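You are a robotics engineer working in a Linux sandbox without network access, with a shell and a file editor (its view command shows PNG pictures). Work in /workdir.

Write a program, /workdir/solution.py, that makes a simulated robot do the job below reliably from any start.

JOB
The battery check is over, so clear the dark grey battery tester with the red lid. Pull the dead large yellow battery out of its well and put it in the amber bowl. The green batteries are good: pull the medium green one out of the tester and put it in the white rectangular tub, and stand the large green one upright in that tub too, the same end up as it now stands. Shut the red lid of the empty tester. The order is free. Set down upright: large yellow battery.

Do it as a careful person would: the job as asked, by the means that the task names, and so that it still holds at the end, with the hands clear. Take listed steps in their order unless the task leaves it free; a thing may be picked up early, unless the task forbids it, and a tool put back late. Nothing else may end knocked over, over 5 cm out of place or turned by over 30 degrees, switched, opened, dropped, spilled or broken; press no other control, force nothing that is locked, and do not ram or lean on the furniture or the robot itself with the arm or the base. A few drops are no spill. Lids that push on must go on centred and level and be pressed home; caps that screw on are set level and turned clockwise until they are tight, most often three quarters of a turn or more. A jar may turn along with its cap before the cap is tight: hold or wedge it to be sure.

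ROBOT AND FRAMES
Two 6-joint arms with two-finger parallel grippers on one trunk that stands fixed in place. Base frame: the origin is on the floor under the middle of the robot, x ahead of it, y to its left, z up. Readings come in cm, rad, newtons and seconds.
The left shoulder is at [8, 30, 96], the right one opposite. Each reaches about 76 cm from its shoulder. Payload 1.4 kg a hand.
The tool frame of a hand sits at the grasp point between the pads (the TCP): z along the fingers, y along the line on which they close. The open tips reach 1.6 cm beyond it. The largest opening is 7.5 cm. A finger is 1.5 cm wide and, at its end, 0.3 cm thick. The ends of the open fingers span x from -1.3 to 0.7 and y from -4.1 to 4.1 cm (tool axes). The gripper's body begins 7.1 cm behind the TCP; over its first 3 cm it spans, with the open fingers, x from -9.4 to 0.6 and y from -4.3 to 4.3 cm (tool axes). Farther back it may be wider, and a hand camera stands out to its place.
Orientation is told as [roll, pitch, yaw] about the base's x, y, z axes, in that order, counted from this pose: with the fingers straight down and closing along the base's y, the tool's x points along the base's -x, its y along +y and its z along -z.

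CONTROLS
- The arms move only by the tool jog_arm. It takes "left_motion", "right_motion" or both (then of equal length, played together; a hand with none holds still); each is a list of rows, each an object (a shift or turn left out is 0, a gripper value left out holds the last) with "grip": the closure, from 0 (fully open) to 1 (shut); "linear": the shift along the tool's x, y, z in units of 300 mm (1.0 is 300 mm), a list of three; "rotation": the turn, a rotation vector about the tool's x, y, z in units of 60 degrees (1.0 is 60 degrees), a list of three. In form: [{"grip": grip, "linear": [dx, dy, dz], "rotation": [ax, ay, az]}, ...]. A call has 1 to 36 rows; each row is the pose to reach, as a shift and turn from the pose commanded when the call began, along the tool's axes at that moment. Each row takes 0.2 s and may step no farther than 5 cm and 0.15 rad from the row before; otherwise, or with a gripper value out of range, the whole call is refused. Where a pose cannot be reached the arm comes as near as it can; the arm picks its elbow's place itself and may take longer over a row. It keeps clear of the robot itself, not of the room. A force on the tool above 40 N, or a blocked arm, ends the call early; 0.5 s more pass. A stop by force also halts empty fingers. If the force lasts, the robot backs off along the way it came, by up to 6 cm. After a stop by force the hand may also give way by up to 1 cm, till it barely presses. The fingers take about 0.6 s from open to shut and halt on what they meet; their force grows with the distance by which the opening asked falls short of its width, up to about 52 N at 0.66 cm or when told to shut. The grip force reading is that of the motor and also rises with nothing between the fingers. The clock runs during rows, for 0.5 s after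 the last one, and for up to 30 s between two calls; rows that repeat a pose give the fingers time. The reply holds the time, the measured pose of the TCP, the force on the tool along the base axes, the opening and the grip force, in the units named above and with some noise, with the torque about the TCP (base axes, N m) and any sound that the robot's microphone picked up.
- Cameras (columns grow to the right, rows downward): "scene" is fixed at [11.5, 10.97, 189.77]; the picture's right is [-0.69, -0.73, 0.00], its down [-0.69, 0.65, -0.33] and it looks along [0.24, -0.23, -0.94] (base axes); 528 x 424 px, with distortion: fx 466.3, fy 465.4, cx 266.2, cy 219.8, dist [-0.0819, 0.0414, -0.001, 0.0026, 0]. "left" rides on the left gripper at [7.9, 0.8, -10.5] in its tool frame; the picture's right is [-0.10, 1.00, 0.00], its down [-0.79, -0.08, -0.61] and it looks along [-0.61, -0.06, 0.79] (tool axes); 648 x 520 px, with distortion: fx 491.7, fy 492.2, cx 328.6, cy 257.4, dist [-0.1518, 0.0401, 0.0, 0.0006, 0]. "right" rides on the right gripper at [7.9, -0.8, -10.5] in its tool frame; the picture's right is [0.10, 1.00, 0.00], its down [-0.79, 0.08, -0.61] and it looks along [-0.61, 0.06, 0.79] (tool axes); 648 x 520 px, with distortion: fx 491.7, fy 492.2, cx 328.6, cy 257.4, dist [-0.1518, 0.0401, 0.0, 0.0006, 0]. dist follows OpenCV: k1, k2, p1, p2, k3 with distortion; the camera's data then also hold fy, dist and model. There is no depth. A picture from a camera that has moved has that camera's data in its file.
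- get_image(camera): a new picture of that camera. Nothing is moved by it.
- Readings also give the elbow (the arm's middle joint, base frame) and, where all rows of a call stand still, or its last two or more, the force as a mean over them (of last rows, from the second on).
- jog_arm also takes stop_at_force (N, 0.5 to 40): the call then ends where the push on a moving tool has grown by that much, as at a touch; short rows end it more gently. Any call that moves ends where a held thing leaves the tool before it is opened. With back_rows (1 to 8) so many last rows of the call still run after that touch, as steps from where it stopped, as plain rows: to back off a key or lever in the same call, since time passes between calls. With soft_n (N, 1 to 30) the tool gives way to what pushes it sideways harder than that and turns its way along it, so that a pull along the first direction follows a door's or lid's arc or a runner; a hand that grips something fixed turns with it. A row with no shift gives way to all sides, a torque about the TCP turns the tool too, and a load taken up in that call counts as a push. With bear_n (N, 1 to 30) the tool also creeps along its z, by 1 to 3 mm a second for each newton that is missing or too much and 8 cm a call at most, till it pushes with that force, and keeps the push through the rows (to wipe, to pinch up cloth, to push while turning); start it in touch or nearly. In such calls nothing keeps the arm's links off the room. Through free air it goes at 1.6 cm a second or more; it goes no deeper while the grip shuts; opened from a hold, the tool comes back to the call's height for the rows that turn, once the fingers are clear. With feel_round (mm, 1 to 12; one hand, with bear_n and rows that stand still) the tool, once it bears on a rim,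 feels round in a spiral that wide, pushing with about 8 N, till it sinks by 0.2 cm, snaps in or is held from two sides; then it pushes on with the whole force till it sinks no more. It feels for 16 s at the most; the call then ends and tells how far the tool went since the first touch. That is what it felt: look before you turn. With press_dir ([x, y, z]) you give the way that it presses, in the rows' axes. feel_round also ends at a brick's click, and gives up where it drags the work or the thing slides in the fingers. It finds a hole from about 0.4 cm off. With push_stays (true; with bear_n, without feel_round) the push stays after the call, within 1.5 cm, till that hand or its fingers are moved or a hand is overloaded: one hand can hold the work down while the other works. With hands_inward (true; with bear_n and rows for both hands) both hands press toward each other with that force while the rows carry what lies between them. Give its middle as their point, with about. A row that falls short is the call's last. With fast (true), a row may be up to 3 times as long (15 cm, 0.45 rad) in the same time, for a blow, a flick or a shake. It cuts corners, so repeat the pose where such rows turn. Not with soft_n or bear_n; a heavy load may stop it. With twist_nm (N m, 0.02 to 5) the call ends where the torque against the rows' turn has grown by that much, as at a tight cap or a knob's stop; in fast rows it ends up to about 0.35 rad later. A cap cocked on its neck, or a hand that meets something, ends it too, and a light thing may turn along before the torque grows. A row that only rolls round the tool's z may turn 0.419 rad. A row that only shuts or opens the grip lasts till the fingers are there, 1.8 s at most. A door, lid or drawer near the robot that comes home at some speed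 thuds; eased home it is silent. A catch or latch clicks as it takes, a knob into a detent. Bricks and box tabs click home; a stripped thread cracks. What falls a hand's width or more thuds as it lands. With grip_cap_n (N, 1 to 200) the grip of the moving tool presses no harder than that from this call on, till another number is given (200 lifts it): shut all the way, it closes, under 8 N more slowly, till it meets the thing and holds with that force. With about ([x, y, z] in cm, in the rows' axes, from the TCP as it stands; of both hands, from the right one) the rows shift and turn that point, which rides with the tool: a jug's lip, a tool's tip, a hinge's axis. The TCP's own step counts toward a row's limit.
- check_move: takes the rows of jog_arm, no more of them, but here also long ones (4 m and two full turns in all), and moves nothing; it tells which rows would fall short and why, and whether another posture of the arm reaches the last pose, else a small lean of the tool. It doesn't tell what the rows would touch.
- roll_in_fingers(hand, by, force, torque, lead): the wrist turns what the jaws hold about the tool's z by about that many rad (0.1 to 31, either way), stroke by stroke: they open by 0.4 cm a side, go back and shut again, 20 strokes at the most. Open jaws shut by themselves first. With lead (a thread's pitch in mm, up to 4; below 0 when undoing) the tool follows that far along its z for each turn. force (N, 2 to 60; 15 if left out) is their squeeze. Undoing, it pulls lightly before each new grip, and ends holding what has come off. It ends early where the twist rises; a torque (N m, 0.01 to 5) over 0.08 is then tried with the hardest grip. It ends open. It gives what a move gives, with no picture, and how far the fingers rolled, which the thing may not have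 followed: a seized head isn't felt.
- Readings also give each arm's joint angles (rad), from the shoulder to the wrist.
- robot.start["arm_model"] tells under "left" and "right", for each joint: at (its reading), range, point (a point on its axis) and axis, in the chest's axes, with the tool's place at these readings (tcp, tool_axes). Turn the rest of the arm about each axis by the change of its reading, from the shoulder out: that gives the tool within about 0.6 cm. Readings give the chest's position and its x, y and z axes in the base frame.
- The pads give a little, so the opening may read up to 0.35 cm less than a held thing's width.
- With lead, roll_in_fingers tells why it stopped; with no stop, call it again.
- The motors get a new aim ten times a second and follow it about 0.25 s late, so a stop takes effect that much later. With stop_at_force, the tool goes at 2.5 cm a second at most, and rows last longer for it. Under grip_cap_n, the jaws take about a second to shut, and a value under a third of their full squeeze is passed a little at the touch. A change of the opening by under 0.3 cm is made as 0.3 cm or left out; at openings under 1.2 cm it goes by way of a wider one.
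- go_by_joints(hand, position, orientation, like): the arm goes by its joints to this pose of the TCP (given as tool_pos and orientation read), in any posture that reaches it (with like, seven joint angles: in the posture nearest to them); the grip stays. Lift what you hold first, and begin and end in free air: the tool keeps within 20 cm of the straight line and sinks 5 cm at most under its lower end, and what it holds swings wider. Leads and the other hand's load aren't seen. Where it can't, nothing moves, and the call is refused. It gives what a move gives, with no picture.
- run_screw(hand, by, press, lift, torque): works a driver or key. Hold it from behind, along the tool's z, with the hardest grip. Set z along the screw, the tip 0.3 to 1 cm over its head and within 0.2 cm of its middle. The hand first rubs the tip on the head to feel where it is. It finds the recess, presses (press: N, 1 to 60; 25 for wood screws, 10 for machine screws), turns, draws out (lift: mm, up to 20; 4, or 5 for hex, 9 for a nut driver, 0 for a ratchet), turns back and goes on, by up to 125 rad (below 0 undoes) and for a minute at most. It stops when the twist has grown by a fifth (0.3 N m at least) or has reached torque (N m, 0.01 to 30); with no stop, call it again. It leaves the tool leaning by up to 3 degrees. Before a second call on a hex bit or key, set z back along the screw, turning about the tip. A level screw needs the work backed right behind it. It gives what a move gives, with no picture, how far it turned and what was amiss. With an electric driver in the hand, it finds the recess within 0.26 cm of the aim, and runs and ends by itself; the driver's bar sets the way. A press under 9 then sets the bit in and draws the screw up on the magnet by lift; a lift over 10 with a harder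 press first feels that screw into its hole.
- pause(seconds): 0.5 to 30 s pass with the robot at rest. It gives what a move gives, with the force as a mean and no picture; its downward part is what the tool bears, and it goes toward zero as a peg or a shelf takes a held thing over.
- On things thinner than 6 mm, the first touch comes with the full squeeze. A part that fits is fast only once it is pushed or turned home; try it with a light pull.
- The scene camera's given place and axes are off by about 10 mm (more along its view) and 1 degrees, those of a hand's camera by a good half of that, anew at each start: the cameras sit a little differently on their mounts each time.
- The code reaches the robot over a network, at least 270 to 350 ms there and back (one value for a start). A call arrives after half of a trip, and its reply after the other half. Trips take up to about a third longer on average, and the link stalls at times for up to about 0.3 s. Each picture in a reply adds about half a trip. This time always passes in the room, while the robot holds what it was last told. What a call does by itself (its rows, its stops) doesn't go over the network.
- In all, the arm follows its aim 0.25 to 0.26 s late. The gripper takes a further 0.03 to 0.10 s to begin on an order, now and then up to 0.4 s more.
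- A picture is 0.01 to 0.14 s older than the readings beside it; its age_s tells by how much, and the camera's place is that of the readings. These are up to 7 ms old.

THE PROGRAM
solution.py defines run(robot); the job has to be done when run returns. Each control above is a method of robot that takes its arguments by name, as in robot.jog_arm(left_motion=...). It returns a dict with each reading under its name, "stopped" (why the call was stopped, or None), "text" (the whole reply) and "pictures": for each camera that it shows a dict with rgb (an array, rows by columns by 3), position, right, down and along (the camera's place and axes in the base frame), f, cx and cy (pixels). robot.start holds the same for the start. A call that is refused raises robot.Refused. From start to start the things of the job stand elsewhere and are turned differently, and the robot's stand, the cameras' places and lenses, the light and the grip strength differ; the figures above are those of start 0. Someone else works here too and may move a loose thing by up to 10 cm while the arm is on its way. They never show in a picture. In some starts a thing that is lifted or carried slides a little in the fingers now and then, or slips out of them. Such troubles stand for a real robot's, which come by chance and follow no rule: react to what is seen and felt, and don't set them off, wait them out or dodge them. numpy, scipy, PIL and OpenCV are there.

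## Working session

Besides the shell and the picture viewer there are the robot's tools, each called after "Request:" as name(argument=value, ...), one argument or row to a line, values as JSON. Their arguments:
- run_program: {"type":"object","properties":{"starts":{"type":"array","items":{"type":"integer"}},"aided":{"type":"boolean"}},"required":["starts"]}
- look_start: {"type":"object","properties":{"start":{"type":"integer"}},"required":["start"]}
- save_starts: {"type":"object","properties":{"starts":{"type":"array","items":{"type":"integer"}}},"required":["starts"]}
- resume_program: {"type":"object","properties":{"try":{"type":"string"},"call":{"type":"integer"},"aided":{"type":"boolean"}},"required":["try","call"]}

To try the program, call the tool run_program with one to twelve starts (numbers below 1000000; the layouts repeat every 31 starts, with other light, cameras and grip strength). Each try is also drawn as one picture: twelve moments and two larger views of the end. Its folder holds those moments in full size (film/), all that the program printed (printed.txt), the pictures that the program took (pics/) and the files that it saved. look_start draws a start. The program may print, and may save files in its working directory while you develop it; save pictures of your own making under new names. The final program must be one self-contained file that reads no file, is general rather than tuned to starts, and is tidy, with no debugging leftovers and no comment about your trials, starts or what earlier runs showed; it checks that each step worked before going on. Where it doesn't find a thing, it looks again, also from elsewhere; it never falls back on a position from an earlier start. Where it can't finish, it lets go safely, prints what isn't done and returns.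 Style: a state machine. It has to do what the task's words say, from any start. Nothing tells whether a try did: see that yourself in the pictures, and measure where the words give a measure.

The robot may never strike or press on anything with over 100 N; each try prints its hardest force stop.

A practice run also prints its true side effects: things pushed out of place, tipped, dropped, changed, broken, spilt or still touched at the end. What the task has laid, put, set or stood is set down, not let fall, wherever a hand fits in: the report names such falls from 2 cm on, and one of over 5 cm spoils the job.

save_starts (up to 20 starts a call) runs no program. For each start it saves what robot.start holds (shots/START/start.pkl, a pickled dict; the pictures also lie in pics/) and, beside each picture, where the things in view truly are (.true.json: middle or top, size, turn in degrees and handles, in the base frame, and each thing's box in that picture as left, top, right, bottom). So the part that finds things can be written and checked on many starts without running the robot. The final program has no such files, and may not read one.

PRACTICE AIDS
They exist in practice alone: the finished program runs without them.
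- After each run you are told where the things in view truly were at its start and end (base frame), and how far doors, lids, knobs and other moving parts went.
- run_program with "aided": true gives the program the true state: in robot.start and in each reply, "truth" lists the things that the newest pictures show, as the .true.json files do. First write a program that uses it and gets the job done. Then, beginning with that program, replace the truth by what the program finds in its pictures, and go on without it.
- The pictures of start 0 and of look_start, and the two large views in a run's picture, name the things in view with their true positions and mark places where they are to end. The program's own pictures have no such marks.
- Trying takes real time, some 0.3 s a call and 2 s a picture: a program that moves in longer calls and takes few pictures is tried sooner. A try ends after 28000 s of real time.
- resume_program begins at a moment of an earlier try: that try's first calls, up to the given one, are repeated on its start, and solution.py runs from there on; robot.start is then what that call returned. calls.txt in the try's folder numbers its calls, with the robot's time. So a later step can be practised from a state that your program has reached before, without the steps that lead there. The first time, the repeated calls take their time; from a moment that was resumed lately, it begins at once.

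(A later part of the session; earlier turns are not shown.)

```bash
cd /workdir && cat src/60_plan.py
```

```text
# ---------------------------------------------------------------- planning

Grasp = namedtuple("Grasp", "cost hand axes kind opening push", defaults=[None])
Spot = namedtuple("Spot", "cost point is_home")
Way = namedtuple("Way", "cost axes axis")
Place = namedtuple("Place", "cost spot way")


def hand_spheres(opening):
    """Spheres (x, y, z, radius in the tool frame) that cover the fingers, the gripper and its camera."""
    half = opening / 2
    finger = np.array([[0.2, half + 0.1, 1.3, 0.4], [0.1, half + 0.3, -1, 0.6], [-1.5, half + 0.3, -1, 0.6],
                       [-0.3, half + 0.8, -3, 1.0], [-0.6, half + 1.2, -5, 1.3], [-4, half + 1.2, -5, 1.3],
                       [-1.4, 3, -9, 2.1], [-7.4, 3, -9, 2.1]])
    return np.vstack([finger, finger * [1, -1, 1, 1], [[8.6, 0, -11.4, 2.2], [4, 0, -11.5, 1.2]]])


def attitudes(sides, rolls):
    """Axes of a tool that works straight ahead of its arm, from these angles of the wrist, each with its cost."""
    return [(0.8 * abs(side) + 0.3 * abs(roll) + 1.5 * abs(tilt - 35 * DEG),
             tool_axes(0, tilt) @ rot([side, 0, 0]) @ rot(roll * UP))
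            for tilt, side, roll in product(np.arange(0, 66, 5) * DEG, np.array(sides) * DEG, np.array(rolls) * DEG)]


def by_cost(options):
    return sorted(options, key=lambda option: option.cost)


def gripped(held, kind):
    """A battery's pose in the tool frame once the closing fingers have centred it and turned it square."""
    axis = held.R[:, 2]
    square = axis * ([0, 1, 0] if kind == "ends" else [1, 0, 1])
    return Pose(held.p * [1, 0, 1], rot(between(axis, square)) @ held.R)


def standing_tilt(axis):
    """The tilt of the tool at which this axis, given in the tool frame, points straight up."""
    return np.arctan2(-axis[0], -axis[2])


class Planner:
    """Chooses a grasp, the spot where the battery is set down, and the way there.

    A battery on its end is taken by its "top". A fallen one that lies across the arm is taken by its "neck" with
    the wrist rolled over, so that it can be turned upright. Otherwise it is taken by its "side" or its "ends" and
    laid down anew, or the fingertips "rake" it out into the open first.
    """

    TILTS = np.arange(30, 69, 2.5) * DEG
    TURNS = np.array([0, -10, 10, -20, 20, -30, 30, -40, 40]) * DEG
    DEPTH, SHORT, PAD, RAKE = 1.5, 0.3, 0.85, 4.5
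    CARRY_HEIGHT, RELAY_COST, HOPELESS = 6.2, 3, 30

    def __init__(self, hands, scene):
        self.hands, self.scene, self.tried = hands, scene, []
        self.attitudes = attitudes(range(-40, 41, 10), range(-108, 109, 12))
        self.rakes = attitudes((-20, 0, 20), range(-90, 91, 30))

    def rooms(self, hand, stops, cell, held=None):
        """The room that the arm, with the battery if it is held, has at each (pose, opening)."""
        points = []
        for pose, opening in stops:
            spheres = hand_spheres(opening)
            if held:
                spheres = np.vstack([spheres, np.c_[held.outer(cell.rims), np.zeros(len(cell.rims))]])
            points.append(np.vstack([pose.outer(spheres[:, :3]), hand.arm.forearm(pose)]))
        points, forearm = np.array(points), (0, len(points[0]) - len(spheres))
        over_floor = points[..., 2] - self.scene.floor_at(points) + np.pad(2 * (spheres[:, 2] > -4), forearm)
        radii = np.pad(spheres[:, 3], forearm, constant_values=3.5)
        return (np.minimum(self.scene.room(points, cell), over_floor) - radii).min(1)

    def cost(self, hand, stops, cell):
        margin = hand.margin(*[pose for pose, _ in stops])
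        if margin < 0.4:
            return np.inf
        room = self.rooms(hand, stops, cell).min()
        return 0.5 * max(0, 2.5 - margin) + 2 * max(0, 1 - room) + 10 * max(0, -room)

    # ---- taking hold

    def tip_room(self, cell, grasp):
        """How far behind the axis of a fallen battery the TCP has to stay for the fingertips to clear the floor."""
        dip = np.abs(grasp.axes[2]) @ [0.65, grasp.opening / 2 + 0.27, 1.6]
        height = cell.height(cell.pose) + (grasp.kind == "neck") * self.DEPTH * cell.pose.R[2, 2]
        return max(self.PAD, (dip + 0.25 - height) / -grasp.axes[2, 2])

    def approach(self, cell, grasp):
        """Poses to pause just before the battery, and to grip it."""
        axes, middle = grasp.axes, cell.pose.p
        if grasp.kind == "top":
            grip = Pose(middle + (cell.length / 2 - self.DEPTH) * UP - self.SHORT * ahead(axes), axes)
            walled = max(self.scene.tub.depth(middle), self.scene.bowl.depth(middle)) > 0
            return grip.shifted(2 * walled * UP - 3.6 * ahead(axes)), grip
        if grasp.kind == "rake":
            tip = middle - (cell.radius - 0.8) * grasp.push + (cell.radius - 1 + 0.65 * abs(axes[2, 0])) * UP
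            grip = Pose(tip - 1.6 * axes[:, 2], axes)
            return grip.shifted(3 * UP), grip
        point = cell.pose.outer((grasp.kind == "neck") * (cell.length / 2 - self.DEPTH) * UP)
        grip = Pose(point - self.tip_room(cell, grasp) * axes[:, 2], axes)
        return grip.shifted(without(1.5 * UP, axes[:, 1]) - 2 * axes[:, 2]), grip

    def outlook(self, cell, grasp):
        """The pose from which the hand has a look at the battery before it goes near."""
        out = heading(grasp.hand.radial(cell.pose.p))
        tilt = np.arctan2(grasp.axes[:, 2] @ out, -grasp.axes[2, 2])
        axes = rot(np.clip(tilt - 42 * DEG, -15 * DEG, 14 * DEG) * np.cross(UP, out)) @ grasp.axes
        look = Pose(cell.pose.p - axes @ [-2.5, 0, 11.5], axes)
        return look.shifted(max(0, COUNTER + 9 - look.p[2]) * UP)

    def rate(self, cell, grasp):
        """The grasp with the cost of its reach and room added. Nothing else may come between the closing fingers."""
        before, grip = self.approach(cell, grasp)
        if grasp.cost == np.inf or grasp.hand.margin(grip) < 0.4:
            return grasp._replace(cost=np.inf)
        stops = [(self.outlook(cell, grasp), grasp.opening), (before, grasp.opening)]
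        if grasp.kind == "rake":
            stops += [(grip.shifted(far * grasp.push), 0) for far in (1.5, self.RAKE)]
        else:
            shut = cell.span(grasp.kind)
            stops += [(before.toward(grip, 0.5), grasp.opening), (grip, grasp.opening),
                      (grip, (grasp.opening + shut) / 2), (grip.shifted(3 * UP), shut)]
        return grasp._replace(cost=grasp.cost + self.cost(grasp.hand, stops, cell))

    def well_cost(self, cell, yaw):
        """The fingers pass best between two batteries when the neighbour lies a little farther off."""
        turn = wrap(yaw - bearing(self.scene.tester.pose.R[:, 0]))
        for other in self.scene.others(cell):
            if other.in_well:
                away = turn * np.sign(other.well[1] - cell.well[1]) / DEG
                return (away - 8) ** 2 / 400 if -16 < away < 30 else np.inf
        return (turn / DEG) ** 2 / 1500 if abs(turn) < 36 * DEG else np.inf

    def standing_grasps(self, cell, hand):
        """The best grasp at each tilt of the tool."""
        radial = hand.radial(cell.pose.p)
        crowded = cell.in_well or self.scene.room(cell.pose.outer(cell.rims[2::3]), cell).min() < 1.5
        opening = 2 * cell.radius + (0.8 if crowded else 2.6)
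        costs = [0.8 * abs(turn) + (self.well_cost(cell, radial + turn) if cell.in_well else 0) for turn in self.TURNS]
        return [by_cost(self.rate(cell, Grasp(cost + abs(tilt - 45 * DEG), hand, tool_axes(radial + turn, tilt),
                                              "top", opening))
                        for turn, cost in zip(self.TURNS, costs))[0] for tilt in self.TILTS]

    def fallen_grasps(self, cell, hand):
        """All ways to take or rake a fallen battery, not yet rated."""
        axis, facing, grasps = cell.pose.R[:, 2], rot(hand.radial(cell.pose.p) * UP), []
        detour = 3 * ramp(hand.distance(self.scene.home(cell).pose.p), 58, 68)
        for cost, axes in self.attitudes:
            axes = facing @ axes
            skew, tilt = np.arcsin(min(1, abs(axis @ axes[:, 1]))), standing_tilt(axis @ axes)
            cost += (6 if lies(cell.pose) else 1) * axes[2, 1] ** 2 + 6 * cell.upright + detour
            if skew > 78 * DEG:
                grasps.append(Grasp(cost + 1 + 30 * np.cos(skew) ** 2, hand, axes, "ends", FULL_OPENING))
            for dislike, gap in ((0, 1.6), (1.5, 0.8)) if skew < 28 * DEG else ():
                side = Grasp(cost + dislike + 8 * skew ** 2, hand, axes, "side",
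                             (2 * cell.radius + 2 * np.sin(skew)) / np.cos(skew) + gap)
                grasps.append(side)
                if cell.upright and 25 * DEG < tilt < 78 * DEG and skew < 20 * DEG:
                    grasps.append(side._replace(kind="neck", cost=side.cost - 6 + 6 * max(0, tilt - 55 * DEG)))
        grasps = [grasp for grasp in grasps if self.tip_room(cell, grasp) < 1.25]
        for push in (side * unit(np.cross(UP, axis)) for side in (-1, 1)):
            end = cell.pose.shifted(self.RAKE * push)
            cramping = 2 * max(0, 2 - self.scene.room(end.outer(cell.rims), cell).min())
            away = 0.5 * max(0, hand.distance(end.p) - 58)
            if self.scene.is_counter(end.p):
                grasps += [Grasp(6 + 5 * cell.upright + cost + cramping + away, hand, facing @ axes, "rake", 0, push)
                           for cost, axes in self.rakes]
        return grasps

    def with_sequel(self, cell, grasp):
        """A grasp by the top with the cost of setting the battery down added. To lay it, a flat grasp is best."""
        if cell.upright and not stands(cell.pose):
            return grasp._replace(cost=grasp.cost + 25 * max(0, -grasp.axes[2, 2] - 0.5))
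        held = gripped(self.approach(cell, grasp)[1].inverse() @ cell.pose, grasp.kind)
        return grasp._replace(cost=grasp.cost + self.best_place(cell, grasp.hand, held, grasp.axes).cost)

    def plan(self, cell, present):
        """The cheapest grasp, or None. The present hand is liked better, and what has failed here before less."""
        failed = [grasp for place, grasp in self.tried if norm(place - cell.pose.p) < 1.5]

        def dislike(grasp):
            alike = [0.7 + 2 * (np.trace(old.axes.T @ grasp.axes) > 2.93) for old in failed if old.kind == grasp.kind]
            return sum(alike) + 0.4 * (grasp.hand is not present)

        options, complete = ((self.standing_grasps, self.with_sequel) if on_end(cell.pose)
                             else (self.fallen_grasps, self.rate))
        best = Grasp(self.HOPELESS, None, None, None, None)
        for grasp in by_cost(grasp._replace(cost=grasp.cost + dislike(grasp))
                             for hand in self.hands for grasp in options(cell, hand)):
            if grasp.cost < best.cost:
                best = by_cost([best, complete(cell, grasp)])[0]
        return best if best.hand else None

    # ---- setting down

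    def stance(self, cell, held, spot, way):
        """The tool's pose in which the held battery rests on the spot with its axis as the way has it."""
        axes = rot(between(way.axes @ held.R[:, 2], way.axis)) @ way.axes
        return Pose(spot.point + cell.height(Pose(spot.point, axes @ held.R)) * UP - axes @ held.p, axes)

    def place_cost(self, cell, hand, held, spot, way):
        down, opening = self.stance(cell, held, spot, way), cell.release_opening(held)
        if hand.margin(down) < 0.4:
            return np.inf
        cost = self.cost(hand, [(down, opening), (hand.within_reach(down.shifted(5 * UP)), opening)], cell)
        if cell.upright and way.axis[2] < 0.8:
            neck_room = self.scene.room(spot.point + 4 * way.axis + 2 * UP, cell)
            cost += 6 * spot.is_home + 0.4 * max(0, hand.distance(spot.point) - 51) + max(0, 4 - neck_room)
        return cost

    def elbow_room(self, cell, point):
        gaps = [norm((other.pose.p - point)[:2]) for other in self.scene.others(cell)]
        return max(0, 7.5 - min(gaps, default=9)) ** 2 / 2

    def home_spots(self, cell, hand):
        """Spots in the battery's home. One that leaves room for another battery is liked better."""
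        scene, home, spots = self.scene, self.scene.home(cell), []
        shared = any(other.home == cell.home and not scene.is_done(other) for other in scene.cells if other is not cell)
        for point in home.spots():
            off = home.pose.inner(point)
            cost = 0.6 * max(0, 6 - home.depth(point)) + 0.05 * norm(off[:2]) + self.elbow_room(cell, point)
            if shared:
                cost += max(0, 4 - abs(off[0])) - 0.08 * (point - home.pose.p) @ heading(hand.radial(point)) + 0.5
            spots.append(Spot(cost, point, True))
        return spots

    def relay_spots(self, cell):
        """Free spots on the counter from which the hand on the home's side can take the battery on."""
        scene, spots, detour = self.scene, [], self.RELAY_COST + max(0, cell.times_taken - 4)
        taker = min(self.hands, key=lambda hand: hand.distance(scene.home(cell).pose.p))
        for x, y in product(range(-21, 0, 3), range(-51, 52, 3)):
            point = np.r_[scene.tester.pose.p[:2] + [x, y], COUNTER]
            room = -max(thing.depth(point) for thing in (scene.tub, scene.bowl, scene.tester))
            if room > 3.5 and (x < -9 or abs(y) < 19) and scene.is_counter(point):
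                cost = 0.4 * max(0, 7 - room) + 0.3 * max(0, taker.distance(point) - 54) + 0.02 * abs(y)
                spots.append(Spot(detour + cost + self.elbow_room(cell, point), point, False))
        return spots

    def ways_down(self, cell, held, axes):
        """Ways for a tool straight ahead of its arm to stand the held battery, or else to lay it.

        It may be let go leaning a little. One that has yet to be stood up is laid across the arm.
        """
        axis, ways = unit(held.R[:, 2] * [1, 0, 1]), []
        for end in (1,) if cell.upright else (1, -1):
            tilt = standing_tilt(end * axis)
            for lean, turn in product(np.array([0, 6, 12, 18, -8, -16]) * DEG, np.array([0, -20, 20, -40, 40]) * DEG):
                if 0 < tilt - lean < 70 * DEG and abs(held.R[1, 2]) < 0.5:
                    down = tool_axes(turn, tilt - lean)
                    ways.append(Way(0.8 * abs(turn) + 3 * bool(lean) + 12 * lean ** 2, down, down @ axis))
        for cost, down in () if ways and abs(axes[2] @ axis) > 0.9 else self.attitudes:
            laid = down @ held.R[:, 2]
            if abs(laid[2]) < 0.3:
                askew = abs(bearing(laid)) - 108 * DEG
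                cost += 12 * laid[2] ** 2 + 4 * down[2, 1] ** 2 + cell.upright * (8 + 8 * askew ** 2)
                ways.append(Way(cost, down, laid))
        return by_cost(ways)

    def best_place(self, cell, hand, held, axes):
        """The cheapest spot and way to set down a battery that is held by a tool with these axes."""
        def best_of(spots, best):
            for spot in by_cost(spots):
                facing = rot(hand.radial(spot.point) * UP)
                for way in ways:
                    if spot.cost + way.cost >= best.cost:
                        break
                    way = Way(way.cost, facing @ way.axes, facing @ way.axis)
                    if np.trace(axes.T @ way.axes) > -0.3:
                        cost = spot.cost + way.cost + self.place_cost(cell, hand, held, spot, way)
                        best = by_cost([best, Place(cost, spot, way)])[0]
            return best

        ways = self.ways_down(cell, held, axes)
        at_home = best_of(self.home_spots(cell, hand), Place(self.HOPELESS, None, None))
        return at_home if at_home.cost < self.RELAY_COST else best_of(self.relay_spots(cell), at_home)

    # ---- carrying

    def route(self, cell, hand, held, down):
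        """Poses that take the held battery over its spot with most room, and no higher than is needed."""
        def at_height(pose, rise):
            for _ in range(2):
                lowest = (pose @ held).outer(cell.rims)[:, 2].min()
                pose = hand.within_reach(pose.shifted((COUNTER + self.CARRY_HEIGHT + rise - lowest) * UP))
            return pose

        start, routes = hand.goal, []
        risen = start.p[2] - at_height(start, 0).p[2]
        rises = [rise for rise in (0, 2.5, 5, 9) if rise > min(risen - 1.5, 4)]
        for rise, (back, bow) in product(rises, ((0, 0), (4, 0), (0, 6), (4, 6), (4, 12))):
            first, last = at_height(start.shifted(-back * ahead(start.R)), rise), at_height(down, rise)
            middle = first.toward(last, 0.5)
            middle = at_height(middle.shifted(-bow * heading(hand.radial(middle.p))), rise)
            way = [first, middle, last, at_height(down, 0)]
            poses = [first] + [pose for a, b in zip(way, way[1:]) for pose in a.steps_to(b, 1.5, 0.2)][:-1]
            rooms = self.rooms(hand, [(pose, hand.width) for pose in poses], cell, held)
            cost = 0.5 * rise + 0.1 * (back + bow) + (np.maximum(0, 1.5 - rooms) ** 2).sum()
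            routes.append((cost + 10 * max(0, -hand.margin(*poses)), way))
        return min(routes, key=lambda route: route[0])[1]
```

```bash
cd /workdir && cat src/70_job.py
```

```text
# ---------------------------------------------------------------- the state machine

class Job:
    """Each state is a method that does its step, checks it and returns the next state."""

    CELL_TRIES, LID_TRIES, ROOM_TRIES, SETBACKS, SURE = 30, 6, 5, 40, 0.7
    LID_FORCES = (14, 21, 27, 33, 38)

    def __init__(self, robot):
        self.hands = [Hand(robot, side) for side in ("left", "right")]
        self.scene = Scene(robot, self.hands)
        self.cells, self.tester = self.scene.cells, self.scene.tester
        self.planner = Planner(self.hands, self.scene)
        self.hand = self.hands[0]
        self.cell = self.grasp = self.opening = self.place = self.held = None
        self.lid_shut, self.inspected, self.tries = False, [], Counter()

    def run(self):
        state, setbacks = self.survey, 0
        while state and setbacks < self.SETBACKS + 3:
            try:
                state = state()
            except (Setback, ArithmeticError, ValueError, self.scene.robot.Refused) as setback:
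                print(f"{state.__name__}: {setback}")
                setbacks += 1
                state = self.recover if setbacks < self.SETBACKS else self.give_up
        left = [f"the {cell.name} is not set down {'upright ' * cell.upright}in the {cell.home}"
                for cell in self.cells if not self.scene.is_done(cell)]
        left += [] if self.lid_shut else ["the lid is not shut"]
        print("Not done: " + "; ".join(left) if left else "The job is done.")

    # ---- moves that the states share

    def clear_of(self, hand, pose):
        """A pose drawn back from this one and high enough to travel at."""
        return hand.within_reach(pose.shifted(max(0, COUNTER + 15 - pose.p[2]) * UP - 3 * heading(hand.radial(pose.p))))

    def withdraw(self, hand):
        """Lift the hand from among the things."""
        if hand.goal.p[2] < COUNTER + 9:
            hand.swing(hand.within_reach(hand.goal.shifted(5 * UP - 1.5 * ahead(hand.goal.R))), pace=1.0)
        if hand.goal.p[2] < COUNTER + 14:
            hand.swing(self.clear_of(hand, hand.goal), FULL_OPENING)

    def park(self, *hands):
        """Move hands out of the scene camera's view of the counter."""
        for hand in hands:
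            yaw = np.sign(hand.arm.base[1]) * 35 * DEG
            rest = Pose(hand.arm.base * [1, 1, 0] + 24 * heading(yaw) + (COUNTER + 17) * UP, tool_axes(yaw, 30 * DEG))
            if norm(hand.goal.p - rest.p) > 2:
                self.withdraw(hand)
                hand.swing(rest)

    def take(self, hand):
        """Make this the working hand, with the other one out of its way."""
        self.park(*[other for other in self.hands if other is not hand])
        self.hand = hand

    def nearest_hand(self, place):
        return min(self.hands, key=lambda hand: hand.distance(place))

    def first_of(self, loose):
        """The loose battery that is nearest to its home, unless it has fallen and another stands in its way."""
        cell = max(loose, key=lambda cell: self.scene.home(cell).depth(cell.pose.p))
        for other in self.scene.others(cell):
            in_the_way = on_end(other.pose) and not other.in_well and norm(other.pose.p - cell.pose.p) < 7
            if in_the_way and not on_end(cell.pose) and self.tries["room"] < self.ROOM_TRIES:
                self.tries["room"] += 1
                return other
        return cell

    def travel(self, pose):
        self.withdraw(self.hand)
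        self.hand.swing(self.clear_of(self.hand, pose), FULL_OPENING)
        self.hand.swing(pose, pace=2.0)

    def look_at(self, target, best_tilt, turn=0.0):
        """Bring the working hand to where its camera shows the target under the fingertips, tilted much as asked."""
        hand = self.hand
        self.withdraw(hand)
        tilts = np.r_[np.arange(best_tilt, 60 * DEG, 2 * DEG), np.arange(best_tilt, 0, -2 * DEG)]
        for share, tilt in product((1, 0.7, 0.4, 0), tilts):
            axes = tool_axes(hand.radial(target) + share * turn, tilt)
            eye = (COUNTER + 15.5) * UP + axes @ hand.told_mount.p
            far = (eye[2] - target[2]) * np.tan(tilt + 20 * DEG + 6 * DEG * ramp(tilt, 25 * DEG, 40 * DEG))
            pose = Pose((target - eye - far * ahead(axes)) * [1, 1, 0] + (COUNTER + 15.5) * UP, axes)
            if hand.margin(pose) > 1.6 and (self.tester.pose is None or self.tester.depth(pose.p) < -3):
                hand.swing(pose, FULL_OPENING)
                return hand.look()
        raise Setback("there is no pose to look from")

    def next_turn(self, subject, angle):
        """Count a try. Each one is made from another side than the last."""
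        self.tries[subject] += 1
        return (-angle, 0, angle)[self.tries[subject] % 3]

    def holds(self):
        return -0.55 < self.hand.width - self.cell.span(self.grasp.kind) < (0.4 if self.grasp.kind == "ends" else 0.13)

    def shut(self):
        """Close the fingers. They are opened a little and closed again while the battery sticks askew."""
        hand = self.hand
        hand.grip(0)
        for _ in range(3):
            if not self.holds() and self.cell.span(self.grasp.kind) < hand.width < FULL_OPENING - 0.5:
                hand.grip(hand.width + 0.4)
                hand.grip(0)
        if not self.holds():
            raise Setback(f"the fingers did not close on the {self.cell.name} alone")

    def see_held(self):
        """Update how the battery sits in the fingers."""
        if not self.holds():
            raise Setback(f"the {self.cell.name} is not in the fingers")
        self.held = sight_held(self.hand.look(), self.cell, self.held)

    # ---- states: getting to know the place

    def survey(self):
        """Map the counter. What the scene camera does not show is looked for with the hands."""
        scene, self.cell = self.scene, None
        self.park(*self.hands)
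        scene.counter = scene.look()
        missing = scene.survey(scene.counter, [scene.tester, scene.tub, scene.bowl])
        for side in (30, 0, -30):
            if missing:
                target = np.array([58, side, COUNTER])
                self.take(self.nearest_hand(target))
                missing = scene.survey(self.look_at(target, 42 * DEG), missing)
        for thing in scene.survey(scene.counter, missing, strictness=0.75):
            if thing.pose is None:
                raise Setback(f"the {thing.NAME} was not found")
        return self.calibrate

    def calibrate(self):
        """Measure the errors of each hand against the tester."""
        scene = self.scene
        for hand in self.hands:
            if not hand.calibrated:
                self.take(hand)
                view = self.look_at(self.tester.pose.outer(Tester.MIDDLE), 40 * DEG, self.next_turn(hand, 12 * DEG))
                hand.grip(4.2)
                hand.mount, found = fit_mount(hand, [view, hand.look()])
                if found < 0.45:
                    raise Setback("the fingers were not found in the picture")
                view.place()
                seen, found = sight_tester(view, self.tester.model(self.cells), self.tester.pose, 200)
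                score, now = scene.find(scene.look(), self.tester)
                if found < 0.55 or (score > Tester.LEAST_SCORE and norm(now.p - self.tester.pose.p) > 1.5):
                    raise Setback("the tester is not where it was")
                hand.calibrate(view, seen, self.tester.pose)
                view.place()
                for cell in self.cells:
                    if cell.pose is None:
                        scene.spot(view, cell)
        return self.choose

    def choose(self):
        """Loose batteries come first, since they may stand in the way of those in the tester."""
        todo = [cell for cell in self.cells if not self.scene.is_done(cell) and self.tries[cell] < self.CELL_TRIES]
        self.cell = next((cell for cell in todo if cell.pose is None), None)
        if self.cell:
            return self.search
        if not todo:
            leave_lid = self.lid_shut or self.tries["lid"] >= self.LID_TRIES or any(cell.in_well for cell in self.cells)
            return self.inspect if leave_lid else self.check_lid
        loose = [cell for cell in todo if not cell.in_well]
        if loose:
            self.cell = self.first_of(loose)
            if self.cell.sure_of_ends < self.SURE and not self.scene.is_done(self.cell):
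                return self.examine
        plans = [(cell, self.planner.plan(cell, self.hand)) for cell in ([self.cell] if loose else todo)]
        self.cell, grasp = min(plans, key=lambda pair: pair[1].cost if pair[1] else np.inf)
        self.tries[self.cell] += 1 if grasp else 8
        if not grasp:
            raise Setback(f"no hand can take the {self.cell.name}")
        self.take(grasp.hand)
        self.grasp = grasp
        return self.aim

    def search(self):
        """Look where the scene camera shows the battery's colour, in its well, where it was last, and all round."""
        cell, scene = self.cell, self.scene
        turn = self.next_turn(cell, 25 * DEG)
        targets = scene.patches(cell)[:3] + [cell.last_place] * (cell.last_place is not None)
        targets += [self.tester.pose.p + [x, side * y, 0]
                    for x, y in ((-16, 8), (-10, 22), (3, 12)) for side in (-1, 1)]
        for target in targets:
            target = np.r_[target[:2], COUNTER + 2]
            hands = sorted(self.hands, key=lambda hand: hand.distance(target))
            for hand in [hand for hand, most in zip(hands, (76, 66)) if hand.distance(target) < most]:
                self.take(hand)
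                view = self.look_at(target, 20 * DEG, turn)
                if cell.well is not None and self.tester.depth(target) > -2:
                    scene.check_well(view, cell)
                scene.take_stock(view)
                if cell.pose is not None:
                    return self.choose
        self.tries[cell] += 8
        raise Setback(f"the {cell.name} was not found")

    def examine(self):
        """Look at a battery that was lost from the side, until it is clear which end is which."""
        cell = self.cell
        self.tries[cell] += 1
        axis, tilt = cell.pose.R[:, 2], (45 if on_end(cell.pose) else 10) * DEG
        views = [(hand, turn) for hand in self.hands for turn in np.array([-45, -20, 0, 20, 45]) * DEG
                 if hand is self.hand or hand.distance(cell.pose.p) < 66]
        views.sort(key=lambda view: abs(heading(view[0].radial(cell.pose.p) + view[1]) @ axis)
                   + 0.4 * (view[0] is not self.hand) + 0.1 * abs(view[1]))
        for hand, turn in views[:5]:
            if cell.sure_of_ends < self.SURE:
                self.take(hand)
                view = self.look_at(cell.pose.p, tilt, turn)
                if self.scene.in_sight(view, cell) > 0.4 and not self.scene.see_cell(view, cell):
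                    raise Setback(f"the {cell.name} is not where it was")
        cell.sure_of_ends = max(cell.sure_of_ends, self.SURE)
        return self.choose

    # ---- states: moving a battery

    def aim(self):
        """Look at the battery from close by; plan anew if it is not where it was thought to be."""
        cell, planned = self.cell, self.cell.pose
        self.planner.tried.append((planned.p, self.grasp))
        self.travel(self.planner.outlook(cell, self.grasp))
        if not self.scene.see_cell(self.hand.look(), cell):
            raise Setback(f"the {cell.name} is not where it was")
        if has_moved(cell.pose, planned, 10 * DEG):
            self.planner.tried.pop()
            return self.choose
        self.opening = self.grasp.opening
        before = self.planner.approach(cell, self.grasp)[0]
        self.hand.move(self.hand.within_reach(before.shifted(UP - ahead(before.R))), opening=self.opening)
        return self.rake if self.grasp.kind == "rake" else self.reach

    def reach(self):
        """Line the fingers up just before the battery, then put them round it."""
        cell, hand, grasp = self.cell, self.hand, self.grasp
        before, grip = self.planner.approach(cell, grasp)
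        for _ in range(4):
            hand.move(before, pace=0.6)
            hand.settle()
            planned = cell.pose
            if not self.scene.see_cell(hand.look(), cell) or has_moved(cell.pose, planned, 25 * DEG):
                raise Setback(f"the {cell.name} has moved")
            before, grip = self.planner.approach(cell, grasp)
            off = without(hand.pose.p - before.p, unit(grip.p - before.p))
            if abs(off @ grasp.axes[:, 1]) < 0.2 and norm(off) < 0.45:
                break
        if norm(off) > 1:
            raise Setback(f"the fingers could not be lined up with the {cell.name}")
        hand.move(grip, pace=0.5)
        if not hand.settle(0.25):
            raise Setback("something is in the way of the fingers")
        return self.close

    def rake(self):
        """Roll a fallen battery out into the open with the fingertips."""
        cell, hand, push = self.cell, self.hand, Planner.RAKE * self.grasp.push
        before, touch = self.planner.approach(cell, self.grasp)
        hand.move(before, pace=0.6)
        hand.settle()
        cell.lose(cell.pose.p + push / 2)
        hand.move(touch, touch.shifted(push), pace=0.3)
        return self.survey

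    def close(self):
        """Grip the battery; the opening tells whether it is in the fingers."""
        held = gripped(self.hand.pose.inverse() @ self.cell.pose, self.grasp.kind)
        self.cell.times_taken += 1
        self.shut()
        self.held, self.place, self.cell.set_down, self.inspected = held, None, False, []
        return self.lift

    def lift(self):
        """Draw the battery straight up, and look at how it sits in the fingers."""
        cell, hand = self.cell, self.hand
        hand.move(hand.within_reach(hand.goal.shifted(3 * UP)), pace=0.5)
        hand.settle(0.4)
        self.see_held()
        cell.in_well = False
        return self.carry if self.place or cell.is_secure(self.held) else self.put_back

    def put_back(self):
        """Set a battery that has slid to the fingertips down where it was taken, to take it anew."""
        print(f"lift: the {self.cell.name} has slid in the fingers")
        self.let_go()
        return self.survey

    def carry(self):
        """Take the battery over its home, or over a spot from which it can be taken on better."""
        cell, hand, planner, home = self.cell, self.hand, self.planner, self.scene.home(self.cell)
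        self.scene.follow(home)
        cost, spot, way = self.place = planner.best_place(cell, hand, self.held, hand.goal.R)
        if spot is None:
            raise Setback(f"there is no spot for the {cell.name}")
        hand.move(*planner.route(cell, hand, self.held, planner.stance(cell, self.held, spot, way)))
        hand.settle(0.4)
        self.see_held()
        if spot.is_home and self.scene.follow(home):
            raise Setback(f"the {home.NAME} has been moved")
        if planner.place_cost(cell, hand, self.held, spot, way) > cost + 3:
            raise Setback(f"the {cell.name} has shifted in the fingers")
        return self.lower

    def lower(self):
        """Lower the battery until it rests on the floor of its spot."""
        hand, down = self.hand, self.planner.stance(self.cell, self.held, self.place.spot, self.place.way)
        hand.move(down.shifted(1.5 * UP), pace=1.0)
        hand.settle(0.25)
        if not hand.touch_down(5.6):
            raise Setback(f"the {self.cell.name} met no floor")
        if hand.pose.p[2] > down.p[2] + 2:
            raise Setback(f"the {self.cell.name} met something above the floor")
        return self.release

    def release(self):
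        """Take the weight off the battery and open the fingers."""
        cell, hand = self.cell, self.hand
        pose = hand.pose @ self.held
        hand.move(hand.goal.shifted(0.5 * (hand.pose.p[2] - hand.goal.p[2]) * UP))
        self.opening = cell.release_opening(self.held)
        hand.grip(self.opening)
        cell.pose, cell.set_down, self.held = cell.released(pose), True, None
        return self.verify

    def verify(self):
        """Look whether the battery has stayed as it was set down."""
        cell = self.cell
        view = self.look_at(cell.pose.p, 32 * DEG)
        if not self.scene.see_cell(view, cell):
            raise Setback(f"the {cell.name} did not stay as it was set down")
        return self.choose

    # ---- states: the lid

    def on_tab(self, angle, tilt, hook, above, far=6.17):
        """The pose in which the shut fingers lie on the lid's tab, far from the hinge, and reach on by hook."""
        tester = self.tester
        square = bearing(tester.pose.R[:, 0])
        axes = tool_axes(square + 0.6 * wrap(self.hand.radial(tester.pose.p) - square), tilt)
        return Pose(tester.pose.outer(tester.on_lid(angle, far)) - axes @ [0.65, 0, 1.6 - hook] + above * UP, axes)

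    def steepest_tilt(self, least, angle, *place):
        """The least tilt of the tool, from this one on, at which the hand gets to a place on the tab."""
        for tilt in np.arange(least, 90 * DEG, 3 * DEG):
            if self.hand.margin(self.on_tab(angle, tilt, *place)) > 1.2:
                return tilt
        raise Setback("the lid is out of reach")

    def check_lid(self):
        """Measure the lid's angle. Until the catch has taken it, the lid rests a little ajar."""
        tester = self.tester
        self.tries["lid"] += 1
        self.take(self.nearest_hand(tester.pose.p))
        self.scene.see_lid(self.look_at(tester.pose.outer(Tester.MIDDLE), 37 * DEG))
        self.lid_shut = tester.lid < (8 if self.hand.heard_click else 1.5) * DEG
        self.hand.heard_click = False
        if self.lid_shut or self.tries["lid"] >= self.LID_TRIES:
            return self.choose
        return self.pull_lid if tester.lid > 12 * DEG else self.press_lid

    def pull_lid(self):
        """Hook the fingers over the tab and draw the lid down along its arc."""
        hand, tester = self.hand, self.tester
        tilt = self.steepest_tilt(45 * DEG, tester.lid, 2.2, 2.5)
        low_tilt, bear = self.steepest_tilt(min(tilt, 55 * DEG), 0, 1.8, 2), 1.5 + self.tries["lid"]
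        arc = [self.on_tab(share * Tester.LID_OPEN, low_tilt + share * (tilt - low_tilt), 1 + 1.2 * share,
                           -0.8 - (bear - 0.8) * share) for share in np.linspace(tester.lid / Tester.LID_OPEN, 0, 11)]
        over = self.on_tab(tester.lid, tilt, 2.2, 2.5)
        hand.swing(self.clear_of(hand, over.shifted(UP - 4 * ahead(over.R))), 0)
        hand.move(hand.within_reach(over.shifted(UP)), over, pace=1.0)
        hand.settle(0.3)
        tester.lid = Tester.LID_AJAR
        hand.move(*arc, pace=0.6)
        return self.check_lid if hand.heard_click else self.press_lid

    def press_lid(self):
        """Line the fingertips up over the tab, then press harder and harder until the catch clicks."""
        hand, far = self.hand, 4.5 + 0.08 * self.tries["lid"]
        tilt = self.steepest_tilt(35 * DEG, 0, 0, 3, far)
        over = self.on_tab(0, tilt, 0, 3, far)
        if norm(hand.goal.p - over.p) > 7:
            hand.swing(self.clear_of(hand, over), 0)
        hand.move(over, pace=1.0)
        hand.settle(0.25)
        with suppress(Setback):
            self.scene.see_tester(hand.look())
        for force in self.LID_FORCES:
            hand.move(self.on_tab(0, tilt, 0, 1.6, far), pace=0.6)
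            if hand.heard_click or not hand.settle(0.2) or not hand.press(force):
                break
        return self.check_lid

    # ---- states: ending

    def inspect(self):
        """Look once more at all that was set down."""
        scene = self.scene
        self.park(*self.hands)
        scene.survey(scene.look(), [scene.tub, scene.bowl])
        for cell in self.cells:
            if scene.is_done(cell) and cell not in self.inspected:
                self.inspected.append(cell)
                self.take(self.nearest_hand(cell.pose.p))
                if not scene.see_cell(self.look_at(cell.pose.p, 32 * DEG), cell) or not scene.is_done(cell):
                    raise Setback(f"the {cell.name} is no longer in its place")
        return self.finish

    def finish(self):
        self.park(*self.hands)

    def let_go(self):
        """Open the fingers. A battery that they still hold is first lowered onto what is under it."""
        cell, hand = self.cell, self.hand
        if self.held is not None:
            if self.holds():
                with suppress(Setback):
                    hand.touch_down(20)
                cell.set_down = True
            cell.lose((hand.pose @ self.held).p)
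            self.held = None
        if cell and self.opening and hand.width < self.opening:
            hand.grip(self.opening)

    def recover(self):
        """Go on with a battery that is still held; otherwise get clear and take stock."""
        cell, hand = self.cell, self.hand
        if self.held is not None:
            hand.grip(0)
            self.tries[cell] += 2
            if self.holds() and self.tries[cell] < self.CELL_TRIES:
                return self.lift
        self.let_go()
        return self.survey

    def give_up(self):
        self.let_go()
        return self.finish


def run(robot):
    Job(robot).run()
```

Request:
run_program(
  starts=[41,42,43,44,45,46],
)

```text
start 41: the program ran to its end; ended at 268 s after 155 calls; force stops 0; side effects: none; picture: runs/052_start41/film.png
truly, at the start (base frame, cm): large battery middle [67.0, 18.4, 95.6], turned -90.0 degrees; amber bowl middle [55.7, 39.6, 93.6], turned -109.0 degrees; medium battery middle [67.0, 14.2, 96.2], turned -90.0 degrees; battery tub middle [57.5, -5.2, 93.4], turned -85.0 degrees; large battery middle [54.4, 18.2, 94.4], turned 56.0 degrees; battery tester lid middle [70.4, 15.0, 101.3], turned to 100.0 degrees (shut 0.0, open 100.0); headlamp head middle [61.0, -53.9, 95.0], turned to 0.0 degrees (shut 0.0, open 60.0); headlamp switch middle [61.7, -54.0, 98.2], slid to -0.0 (shut 0.0, open 0.2); headlamp middle [65.4, -54.4, 95.8], turned -96.0 degrees; battery tester middle [66.2, 15.0, 95.0], turned -90.0 degrees; led candle middle [75.6, -12.7, 99.3], turned 60.0 degrees; headlamp band middle [69.0, -60.7, 93.1], its own corners [[63.3, -58.0, 91.5], [64.1, -50.4, 91.5], [64.1, -50.4, 94.7], [63.3, -58.0, 94.7]], 18% lying open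; bunch of bananas middle [77.8, -37.6, 107.7], turned -90.0 degrees; led candle middle [74.4, -53.5, 100.6], turned 110.0 degrees; banana stand middle [80.2, -35.8, 106.5], turned -90.0 degrees
truly, at the end (base frame, cm): large battery middle [56.4, 39.3, 95.0], turned -68.0 degrees; amber bowl middle [55.7, 39.6, 93.6], turned -109.0 degrees; medium battery middle [58.3, -2.5, 94.3], turned -106.0 degrees; battery tub middle [57.5, -5.2, 93.4], turned -85.0 degrees; large battery middle [59.3, -8.5, 94.8], turned 33.0 degrees; battery tester lid middle [67.4, 15.4, 99.2], turned to -0.0 degrees (shut 0.0, open 100.0); headlamp switch middle [61.7, -54.0, 98.2], slid to -0.0 (shut 0.0, open 0.2); headlamp head middle [61.0, -53.9, 95.0], turned to 0.0 degrees (shut 0.0, open 60.0); tail cap middle [60.5, -70.7, 107.2], turned -160.0 degrees; short flashlight switch middle [59.9, -68.9, 95.8], slid to -0.0 (shut 0.0, open 0.2); headlamp middle [65.4, -54.4, 95.8], turned -96.0 degrees
truly, parts that move: battery tester lid turns from 0 (shut) to 100 (open) degrees: 100 at the start, -0 to 100 on the way, -0 at the end; headlamp head turns from 0 (shut) to 60 (open) degrees: 0 at the start, 0 to 0 on the way, 0 at the end; headlamp switch slides from 0 (shut) to 2 (open) mm: -0 at the start, -0 to -0 on the way, -0 at the end; two-way radio weather key slides from 0 (shut) to 2 (open) mm: -0 at the start, -0 to -0 on the way, -0 at the end; two-way radio talk key slides from 0 (shut) to 2 (open) mm: -0 at the start, -0 to -0 on the way, -0 at the end; two-way radio three key slides from 0 (shut) to 1 (open) mm: -0 at the start, -0 to -0 on the way, -0 at the end; two-way radio six key slides from 0 (shut) to 1 (open) mm: -0 at the start, -0 to -0 on the way, -0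 at the end; two-way radio nine key slides from 0 (shut) to 1 (open) mm: -0 at the start, -0 to -0 on the way, -0 at the end
The job is done.

start 42: the program ran to its end; ended at 275 s after 159 calls; force stops 0; side effects: none; picture: runs/052_start42/film.png
truly, at the start (base frame, cm): large battery middle [52.0, 3.4, 95.6], turned -90.0 degrees; amber bowl middle [45.1, 21.0, 93.6], turned -177.0 degrees; medium battery middle [52.0, -0.8, 96.2], turned -90.0 degrees; battery tub middle [42.7, -32.5, 93.4], turned 20.0 degrees; large battery middle [50.6, -12.3, 94.4], turned -55.0 degrees; battery tester lid middle [55.4, 0.0, 101.3], turned to 100.0 degrees (shut 0.0, open 100.0); led candle middle [59.1, 37.4, 99.4], turned 10.0 degrees; headlamp switch middle [46.7, -69.0, 98.2], slid to -0.0 (shut 0.0, open 0.2); headlamp head middle [46.0, -68.9, 95.0], turned to 0.0 degrees (shut 0.0, open 60.0); battery tester middle [51.2, 0.0, 95.0], turned -90.0 degrees; headlamp middle [50.4, -69.4, 95.8], turned -96.0 degrees; bunch of bananas middle [62.8, -52.6, 107.7], turned -90.0 degrees; led candle middle [60.6, -27.7, 99.3], turned 60.0 degrees; led candle middle [59.4, -68.5, 100.6], turned 110.0 degrees; banana stand middle [65.2, -50.8, 106.5], turned -90.0 degrees; headlamp band middle [54.0, -75.7, 93.1], its own corners [[48.3, -73.0, 91.5], [49.1, -65.4, 91.5], [49.1, -65.4, 94.7], [48.3, -73.0, 94.7]], 18% lying open
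truly, at the end (base frame, cm): large battery middle [45.2, 21.6, 95.0], turned -53.0 degrees; amber bowl middle [45.1, 21.0, 93.6], turned -177.0 degrees; medium battery middle [42.1, -30.8, 94.3], turned -106.0 degrees; battery tub middle [43.2, -32.5, 93.4], turned 20.0 degrees; large battery middle [48.3, -28.7, 94.8], turned -76.0 degrees; battery tester lid middle [52.4, -0.3, 99.2], turned to -0.0 degrees (shut 0.0, open 100.0); headlamp switch middle [46.7, -69.0, 98.2], slid to -0.0 (shut 0.0, open 0.2); headlamp head middle [46.0, -68.9, 95.0], turned to 0.0 degrees (shut 0.0, open 60.0); led candle middle [59.1, 37.4, 99.4], turned 10.0 degrees; bunch of bananas middle [62.8, -52.6, 107.7], turned -90.0 degrees; led candle middle [60.6, -27.7, 99.3], turned 60.0 degrees; headlamp middle [50.4, -69.4, 95.8], turned -96.0 degrees; banana stand middle [65.2, -50.8, 106.5], turned -90.0 degrees; led candle middle [59.4, -68.5, 100.6], turned 110.0 degrees
truly, parts that move: battery tester lid turns from 0 (shut) to 100 (open) degrees: 100 at the start, -0 to 100 on the way, -0 at the end; headlamp switch slides from 0 (shut) to 2 (open) mm: -0 at the start, -0 to -0 on the way, -0 at the end; headlamp head turns from 0 (shut) to 60 (open) degrees: 0 at the start, 0 to 0 on the way, 0 at the end; short flashlight switch slides from 0 (shut) to 2 (open) mm: -0 at the start, -0 to -0 on the way, -0 at the end; two-way radio talk key slides from 0 (shut) to 2 (open) mm: -0 at the start, -0 to -0 on the way, -0 at the end; two-way radio power knob turns from 0 (shut) to 240 (open) degrees: 0 at the start, 0 to 0 on the way, 0 at the end; two-way radio weather key slides from 0 (shut) to 2 (open) mm: -0 at the start, -0 to -0 on the way, -0 at the end; two-way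 radio one key slides from 0 (shut) to 1 (open) mm: -0 at the start, -0 to -0 on the way, -0 at the end
The job is done.

start 43: the program ran to its end; ended at 489 s after 290 calls; force stops 0; side effects: none; picture: runs/052_start43/film.png
truly, at the start (base frame, cm): large battery middle [67.0, 18.4, 95.6], turned -90.0 degrees; amber bowl middle [59.8, 36.2, 93.6], turned 165.0 degrees; medium battery middle [67.0, 14.2, 96.2], turned -90.0 degrees; battery tub middle [59.9, -11.5, 93.4], turned 116.0 degrees; large battery middle [53.4, 16.3, 94.4], turned 9.0 degrees; battery tester lid middle [70.4, 15.0, 101.3], turned to 100.0 degrees (shut 0.0, open 100.0); battery tester middle [66.2, 15.0, 95.0], turned -90.0 degrees; led candle middle [75.6, -12.7, 99.3], turned 60.0 degrees; led candle middle [74.1, 52.4, 99.4], turned 10.0 degrees; bunch of bananas middle [77.8, -37.6, 107.7], turned -90.0 degrees; banana stand middle [80.2, -35.8, 106.5], turned -90.0 degrees
truly, at the end (base frame, cm): large battery middle [60.7, 35.7, 95.0], turned -72.0 degrees; amber bowl middle [59.8, 36.2, 93.6], turned 165.0 degrees; medium battery middle [61.9, -14.5, 94.3], turned -114.0 degrees; battery tub middle [59.9, -11.5, 93.4], turned 116.0 degrees; large battery middle [57.3, -6.9, 94.8], turned 94.0 degrees; battery tester lid middle [67.5, 15.0, 99.2], turned to -0.0 degrees (shut 0.0, open 100.0); headlamp switch middle [61.7, -54.0, 98.2], slid to -0.0 (shut 0.0, open 0.2); headlamp head middle [61.0, -53.9, 95.0], turned to 0.0 degrees (shut 0.0, open 60.0)
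truly, parts that move: battery tester lid turns from 0 (shut) to 100 (open) degrees: 100 at the start, -0 to 100 on the way, -0 at the end; headlamp head turns from 0 (shut) to 60 (open) degrees: 0 at the start, 0 to 0 on the way, 0 at the end; headlamp switch slides from 0 (shut) to 2 (open) mm: -0 at the start, -0 to -0 on the way, -0 at the end; two-way radio talk key slides from 0 (shut) to 2 (open) mm: -0 at the start, -0 to -0 on the way, -0 at the end; tap lever turns from 0 (shut) to 35 (open) degrees: 0 at the start, 0 to 0 on the way, 0 at the end; two-way radio power knob turns from 0 (shut) to 240 (open) degrees: 0 at the start, 0 to 0 on the way, 0 at the end; two-way radio weather key slides from 0 (shut) to 2 (open) mm: -0 at the start, -0 to -0 on the way, -0 at the end; two-way radio one key slides from 0 (shut) to 1 (open) mm: -0 at the start, -0 to -0 on the way, -0 at the end
carry: the right arm stopped: stopped in row 10 (right hand): the held thing left the tool; the commanded pose is now the measured one
lower: a pose is beyond the left arm
carry: the large green battery has shifted in the fingers
carry: the large green battery has shifted in the fingers
carry: the large green battery has shifted in the fingers
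carry: the large green battery has shifted in the fingers
The job is done.

start 44: the program ran to its end; ended at 272 s after 165 calls; force stops 0; side effects: none; picture: runs/052_start44/film.png
truly, at the start (base frame, cm): large battery middle [67.0, -11.6, 95.6], turned -90.0 degrees; amber bowl middle [58.9, 18.9, 93.6], turned 4.0 degrees; medium battery middle [67.0, -15.8, 96.2], turned -90.0 degrees; battery tub middle [59.3, -38.1, 93.4], turned 66.0 degrees; large battery middle [48.0, -21.0, 94.4], turned -35.0 degrees; battery tester lid middle [70.4, -15.0, 101.3], turned to 100.0 degrees (shut 0.0, open 100.0); battery tester middle [66.2, -15.0, 95.0], turned -90.0 degrees; led candle middle [74.1, 22.4, 99.4], turned 10.0 degrees; led candle middle [75.6, -42.7, 99.3], turned 60.0 degrees; bunch of bananas middle [77.6, 41.3, 108.7], turned -90.0 degrees; banana stand middle [80.1, 40.7, 106.5], turned -90.0 degrees
truly, at the end (base frame, cm): large battery middle [59.0, 17.2, 95.0], turned -55.0 degrees; amber bowl middle [58.9, 18.9, 93.6], turned 4.0 degrees; medium battery middle [58.0, -41.3, 94.3], turned -116.0 degrees; battery tub middle [59.3, -38.1, 93.4], turned 66.0 degrees; large battery middle [61.3, -34.0, 94.8], turned -53.0 degrees; battery tester lid middle [67.3, -15.2, 99.2], turned to -0.0 degrees (shut 0.0, open 100.0)
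truly, parts that move: battery tester lid turns from 0 (shut) to 100 (open) degrees: 100 at the start, -0 to 100 on the way, -0 at the end; two-way radio weather key slides from 0 (shut) to 2 (open) mm: -0 at the start, -0 to -0 on the way, -0 at the end; two-way radio talk key slides from 0 (shut) to 2 (open) mm: -0 at the start, -0 to -0 on the way, -0 at the end; two-way radio power knob turns from 0 (shut) to 240 (open) degrees: 0 at the start, 0 to 0 on the way, 0 at the end; two-way radio one key slides from 0 (shut) to 1 (open) mm: -0 at the start, -0 to -0 on the way, -0 at the end; two-way radio four key slides from 0 (shut) to 1 (open) mm: -0 at the start, -0 to -0 on the way, -0 at the end; two-way radio seven key slides from 0 (shut) to 1 (open) mm: -0 at the start, -0 to -0 on the way, -0 at the end; two-way radio two key slides from 0 (shut) to 1 (open) mm: -0 at the start, -0 to -0 on the way, -0 at the end
The job is done.

start 45: the program ran to its end; ended at 334 s after 200 calls; force stops 0; side effects: none; picture: runs/052_start45/film.png
truly, at the start (base frame, cm): large battery middle [67.0, -1.6, 95.6], turned -90.0 degrees; amber bowl middle [55.4, 21.3, 93.6], turned 19.0 degrees; medium battery middle [67.0, -5.8, 96.2], turned -90.0 degrees; battery tub middle [52.0, -26.8, 93.4], turned -91.0 degrees; large battery middle [47.6, -8.9, 94.4], turned -1.0 degrees; battery tester lid middle [70.4, -5.0, 101.3], turned to 100.0 degrees (shut 0.0, open 100.0); battery tester middle [66.2, -5.0, 95.0], turned -90.0 degrees; led candle middle [74.1, 32.4, 99.4], turned 10.0 degrees
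truly, at the end (base frame, cm): large battery middle [60.6, 13.1, 95.0], turned -70.0 degrees; amber bowl middle [61.8, 13.6, 93.6], turned 19.0 degrees; medium battery middle [52.4, -29.3, 94.3], turned -113.0 degrees; battery tub middle [52.0, -26.8, 93.4], turned -91.0 degrees; large battery middle [52.2, -21.4, 94.8], turned -17.0 degrees; battery tester lid middle [67.2, -5.5, 99.2], turned to -0.0 degrees (shut 0.0, open 100.0); tub lid middle [50.4, 70.3, 101.6], turned -88.0 degrees; petroleum jelly tub middle [50.4, 70.3, 96.1], turned -88.0 degrees
truly, parts that move: battery tester lid turns from 0 (shut) to 100 (open) degrees: 100 at the start, -0 to 100 on the way, -0 at the end; tap lever turns from 0 (shut) to 35 (open) degrees: 0 at the start, 0 to 0 on the way, 0 at the end
The job is done.

start 46: the program ran to its end; ended at 296 s after 171 calls; force stops 0; side effects: none; picture: runs/052_start46/film.png
truly, at the start (base frame, cm): large battery middle [67.0, 18.4, 95.6], turned -90.0 degrees; amber bowl middle [65.4, 34.7, 93.6], turned 4.0 degrees; medium battery middle [67.0, 14.2, 96.2], turned -90.0 degrees; battery tub middle [57.5, -13.4, 93.4], turned 123.0 degrees; large battery middle [50.3, 2.4, 94.4], turned 145.0 degrees; battery tester lid middle [70.4, 15.0, 101.3], turned to 100.0 degrees (shut 0.0, open 100.0); battery tester middle [66.2, 15.0, 95.0], turned -90.0 degrees; headlamp head middle [61.0, -53.9, 95.0], turned to 0.0 degrees (shut 0.0, open 60.0); headlamp middle [65.4, -54.4, 95.8], turned -96.0 degrees; led candle middle [75.6, -12.7, 99.3], turned 60.0 degrees; led candle middle [74.1, 52.4, 99.4], turned 10.0 degrees; headlamp band middle [69.0, -60.7, 93.1], its own corners [[63.3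, -58.0, 91.5], [64.1, -50.4, 91.5], [64.1, -50.4, 94.7], [63.3, -58.0, 94.7]], 18% lying open; bunch of bananas middle [77.8, -37.6, 107.7], turned -90.0 degrees; banana stand middle [80.2, -35.8, 106.5], turned -90.0 degrees; led candle middle [74.4, -53.5, 100.6], turned 110.0 degrees
truly, at the end (base frame, cm): large battery middle [66.4, 33.6, 95.0], turned -75.0 degrees; amber bowl middle [65.4, 34.7, 93.6], turned 4.0 degrees; medium battery middle [55.4, -10.2, 94.3], turned -113.0 degrees; battery tub middle [57.5, -13.4, 93.4], turned 122.0 degrees; large battery middle [60.0, -16.1, 94.8], turned 123.0 degrees; battery tester lid middle [67.4, 15.2, 99.2], turned to -0.0 degrees (shut 0.0, open 100.0); headlamp switch middle [61.7, -54.0, 98.2], slid to -0.0 (shut 0.0, open 0.2); headlamp head middle [61.0, -53.9, 95.0], turned to 0.0 degrees (shut 0.0, open 60.0)
truly, parts that move: battery tester lid turns from 0 (shut) to 100 (open) degrees: 100 at the start, -0 to 100 on the way, -0 at the end; headlamp head turns from 0 (shut) to 60 (open) degrees: 0 at the start, 0 to 0 on the way, 0 at the end; two-way radio talk key slides from 0 (shut) to 2 (open) mm: -0 at the start, -0 to -0 on the way, -0 at the end; two-way radio power knob turns from 0 (shut) to 240 (open) degrees: 0 at the start, 0 to 0 on the way, 0 at the end; two-way radio weather key slides from 0 (shut) to 2 (open) mm: -0 at the start, -0 to -0 on the way, -0 at the end; two-way radio one key slides from 0 (shut) to 1 (open) mm: -0 at the start, -0 to -0 on the way, -0 at the end; two-way radio two key slides from 0 (shut) to 1 (open) mm: -0 at the start, -0 to -0 on the way, -0 at the end; two-way radio four key slides from 0 (shut) to 1 (open) mm: -0 at the start, -0 to -0 on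 the way, -0 at the end
The job is done.
```

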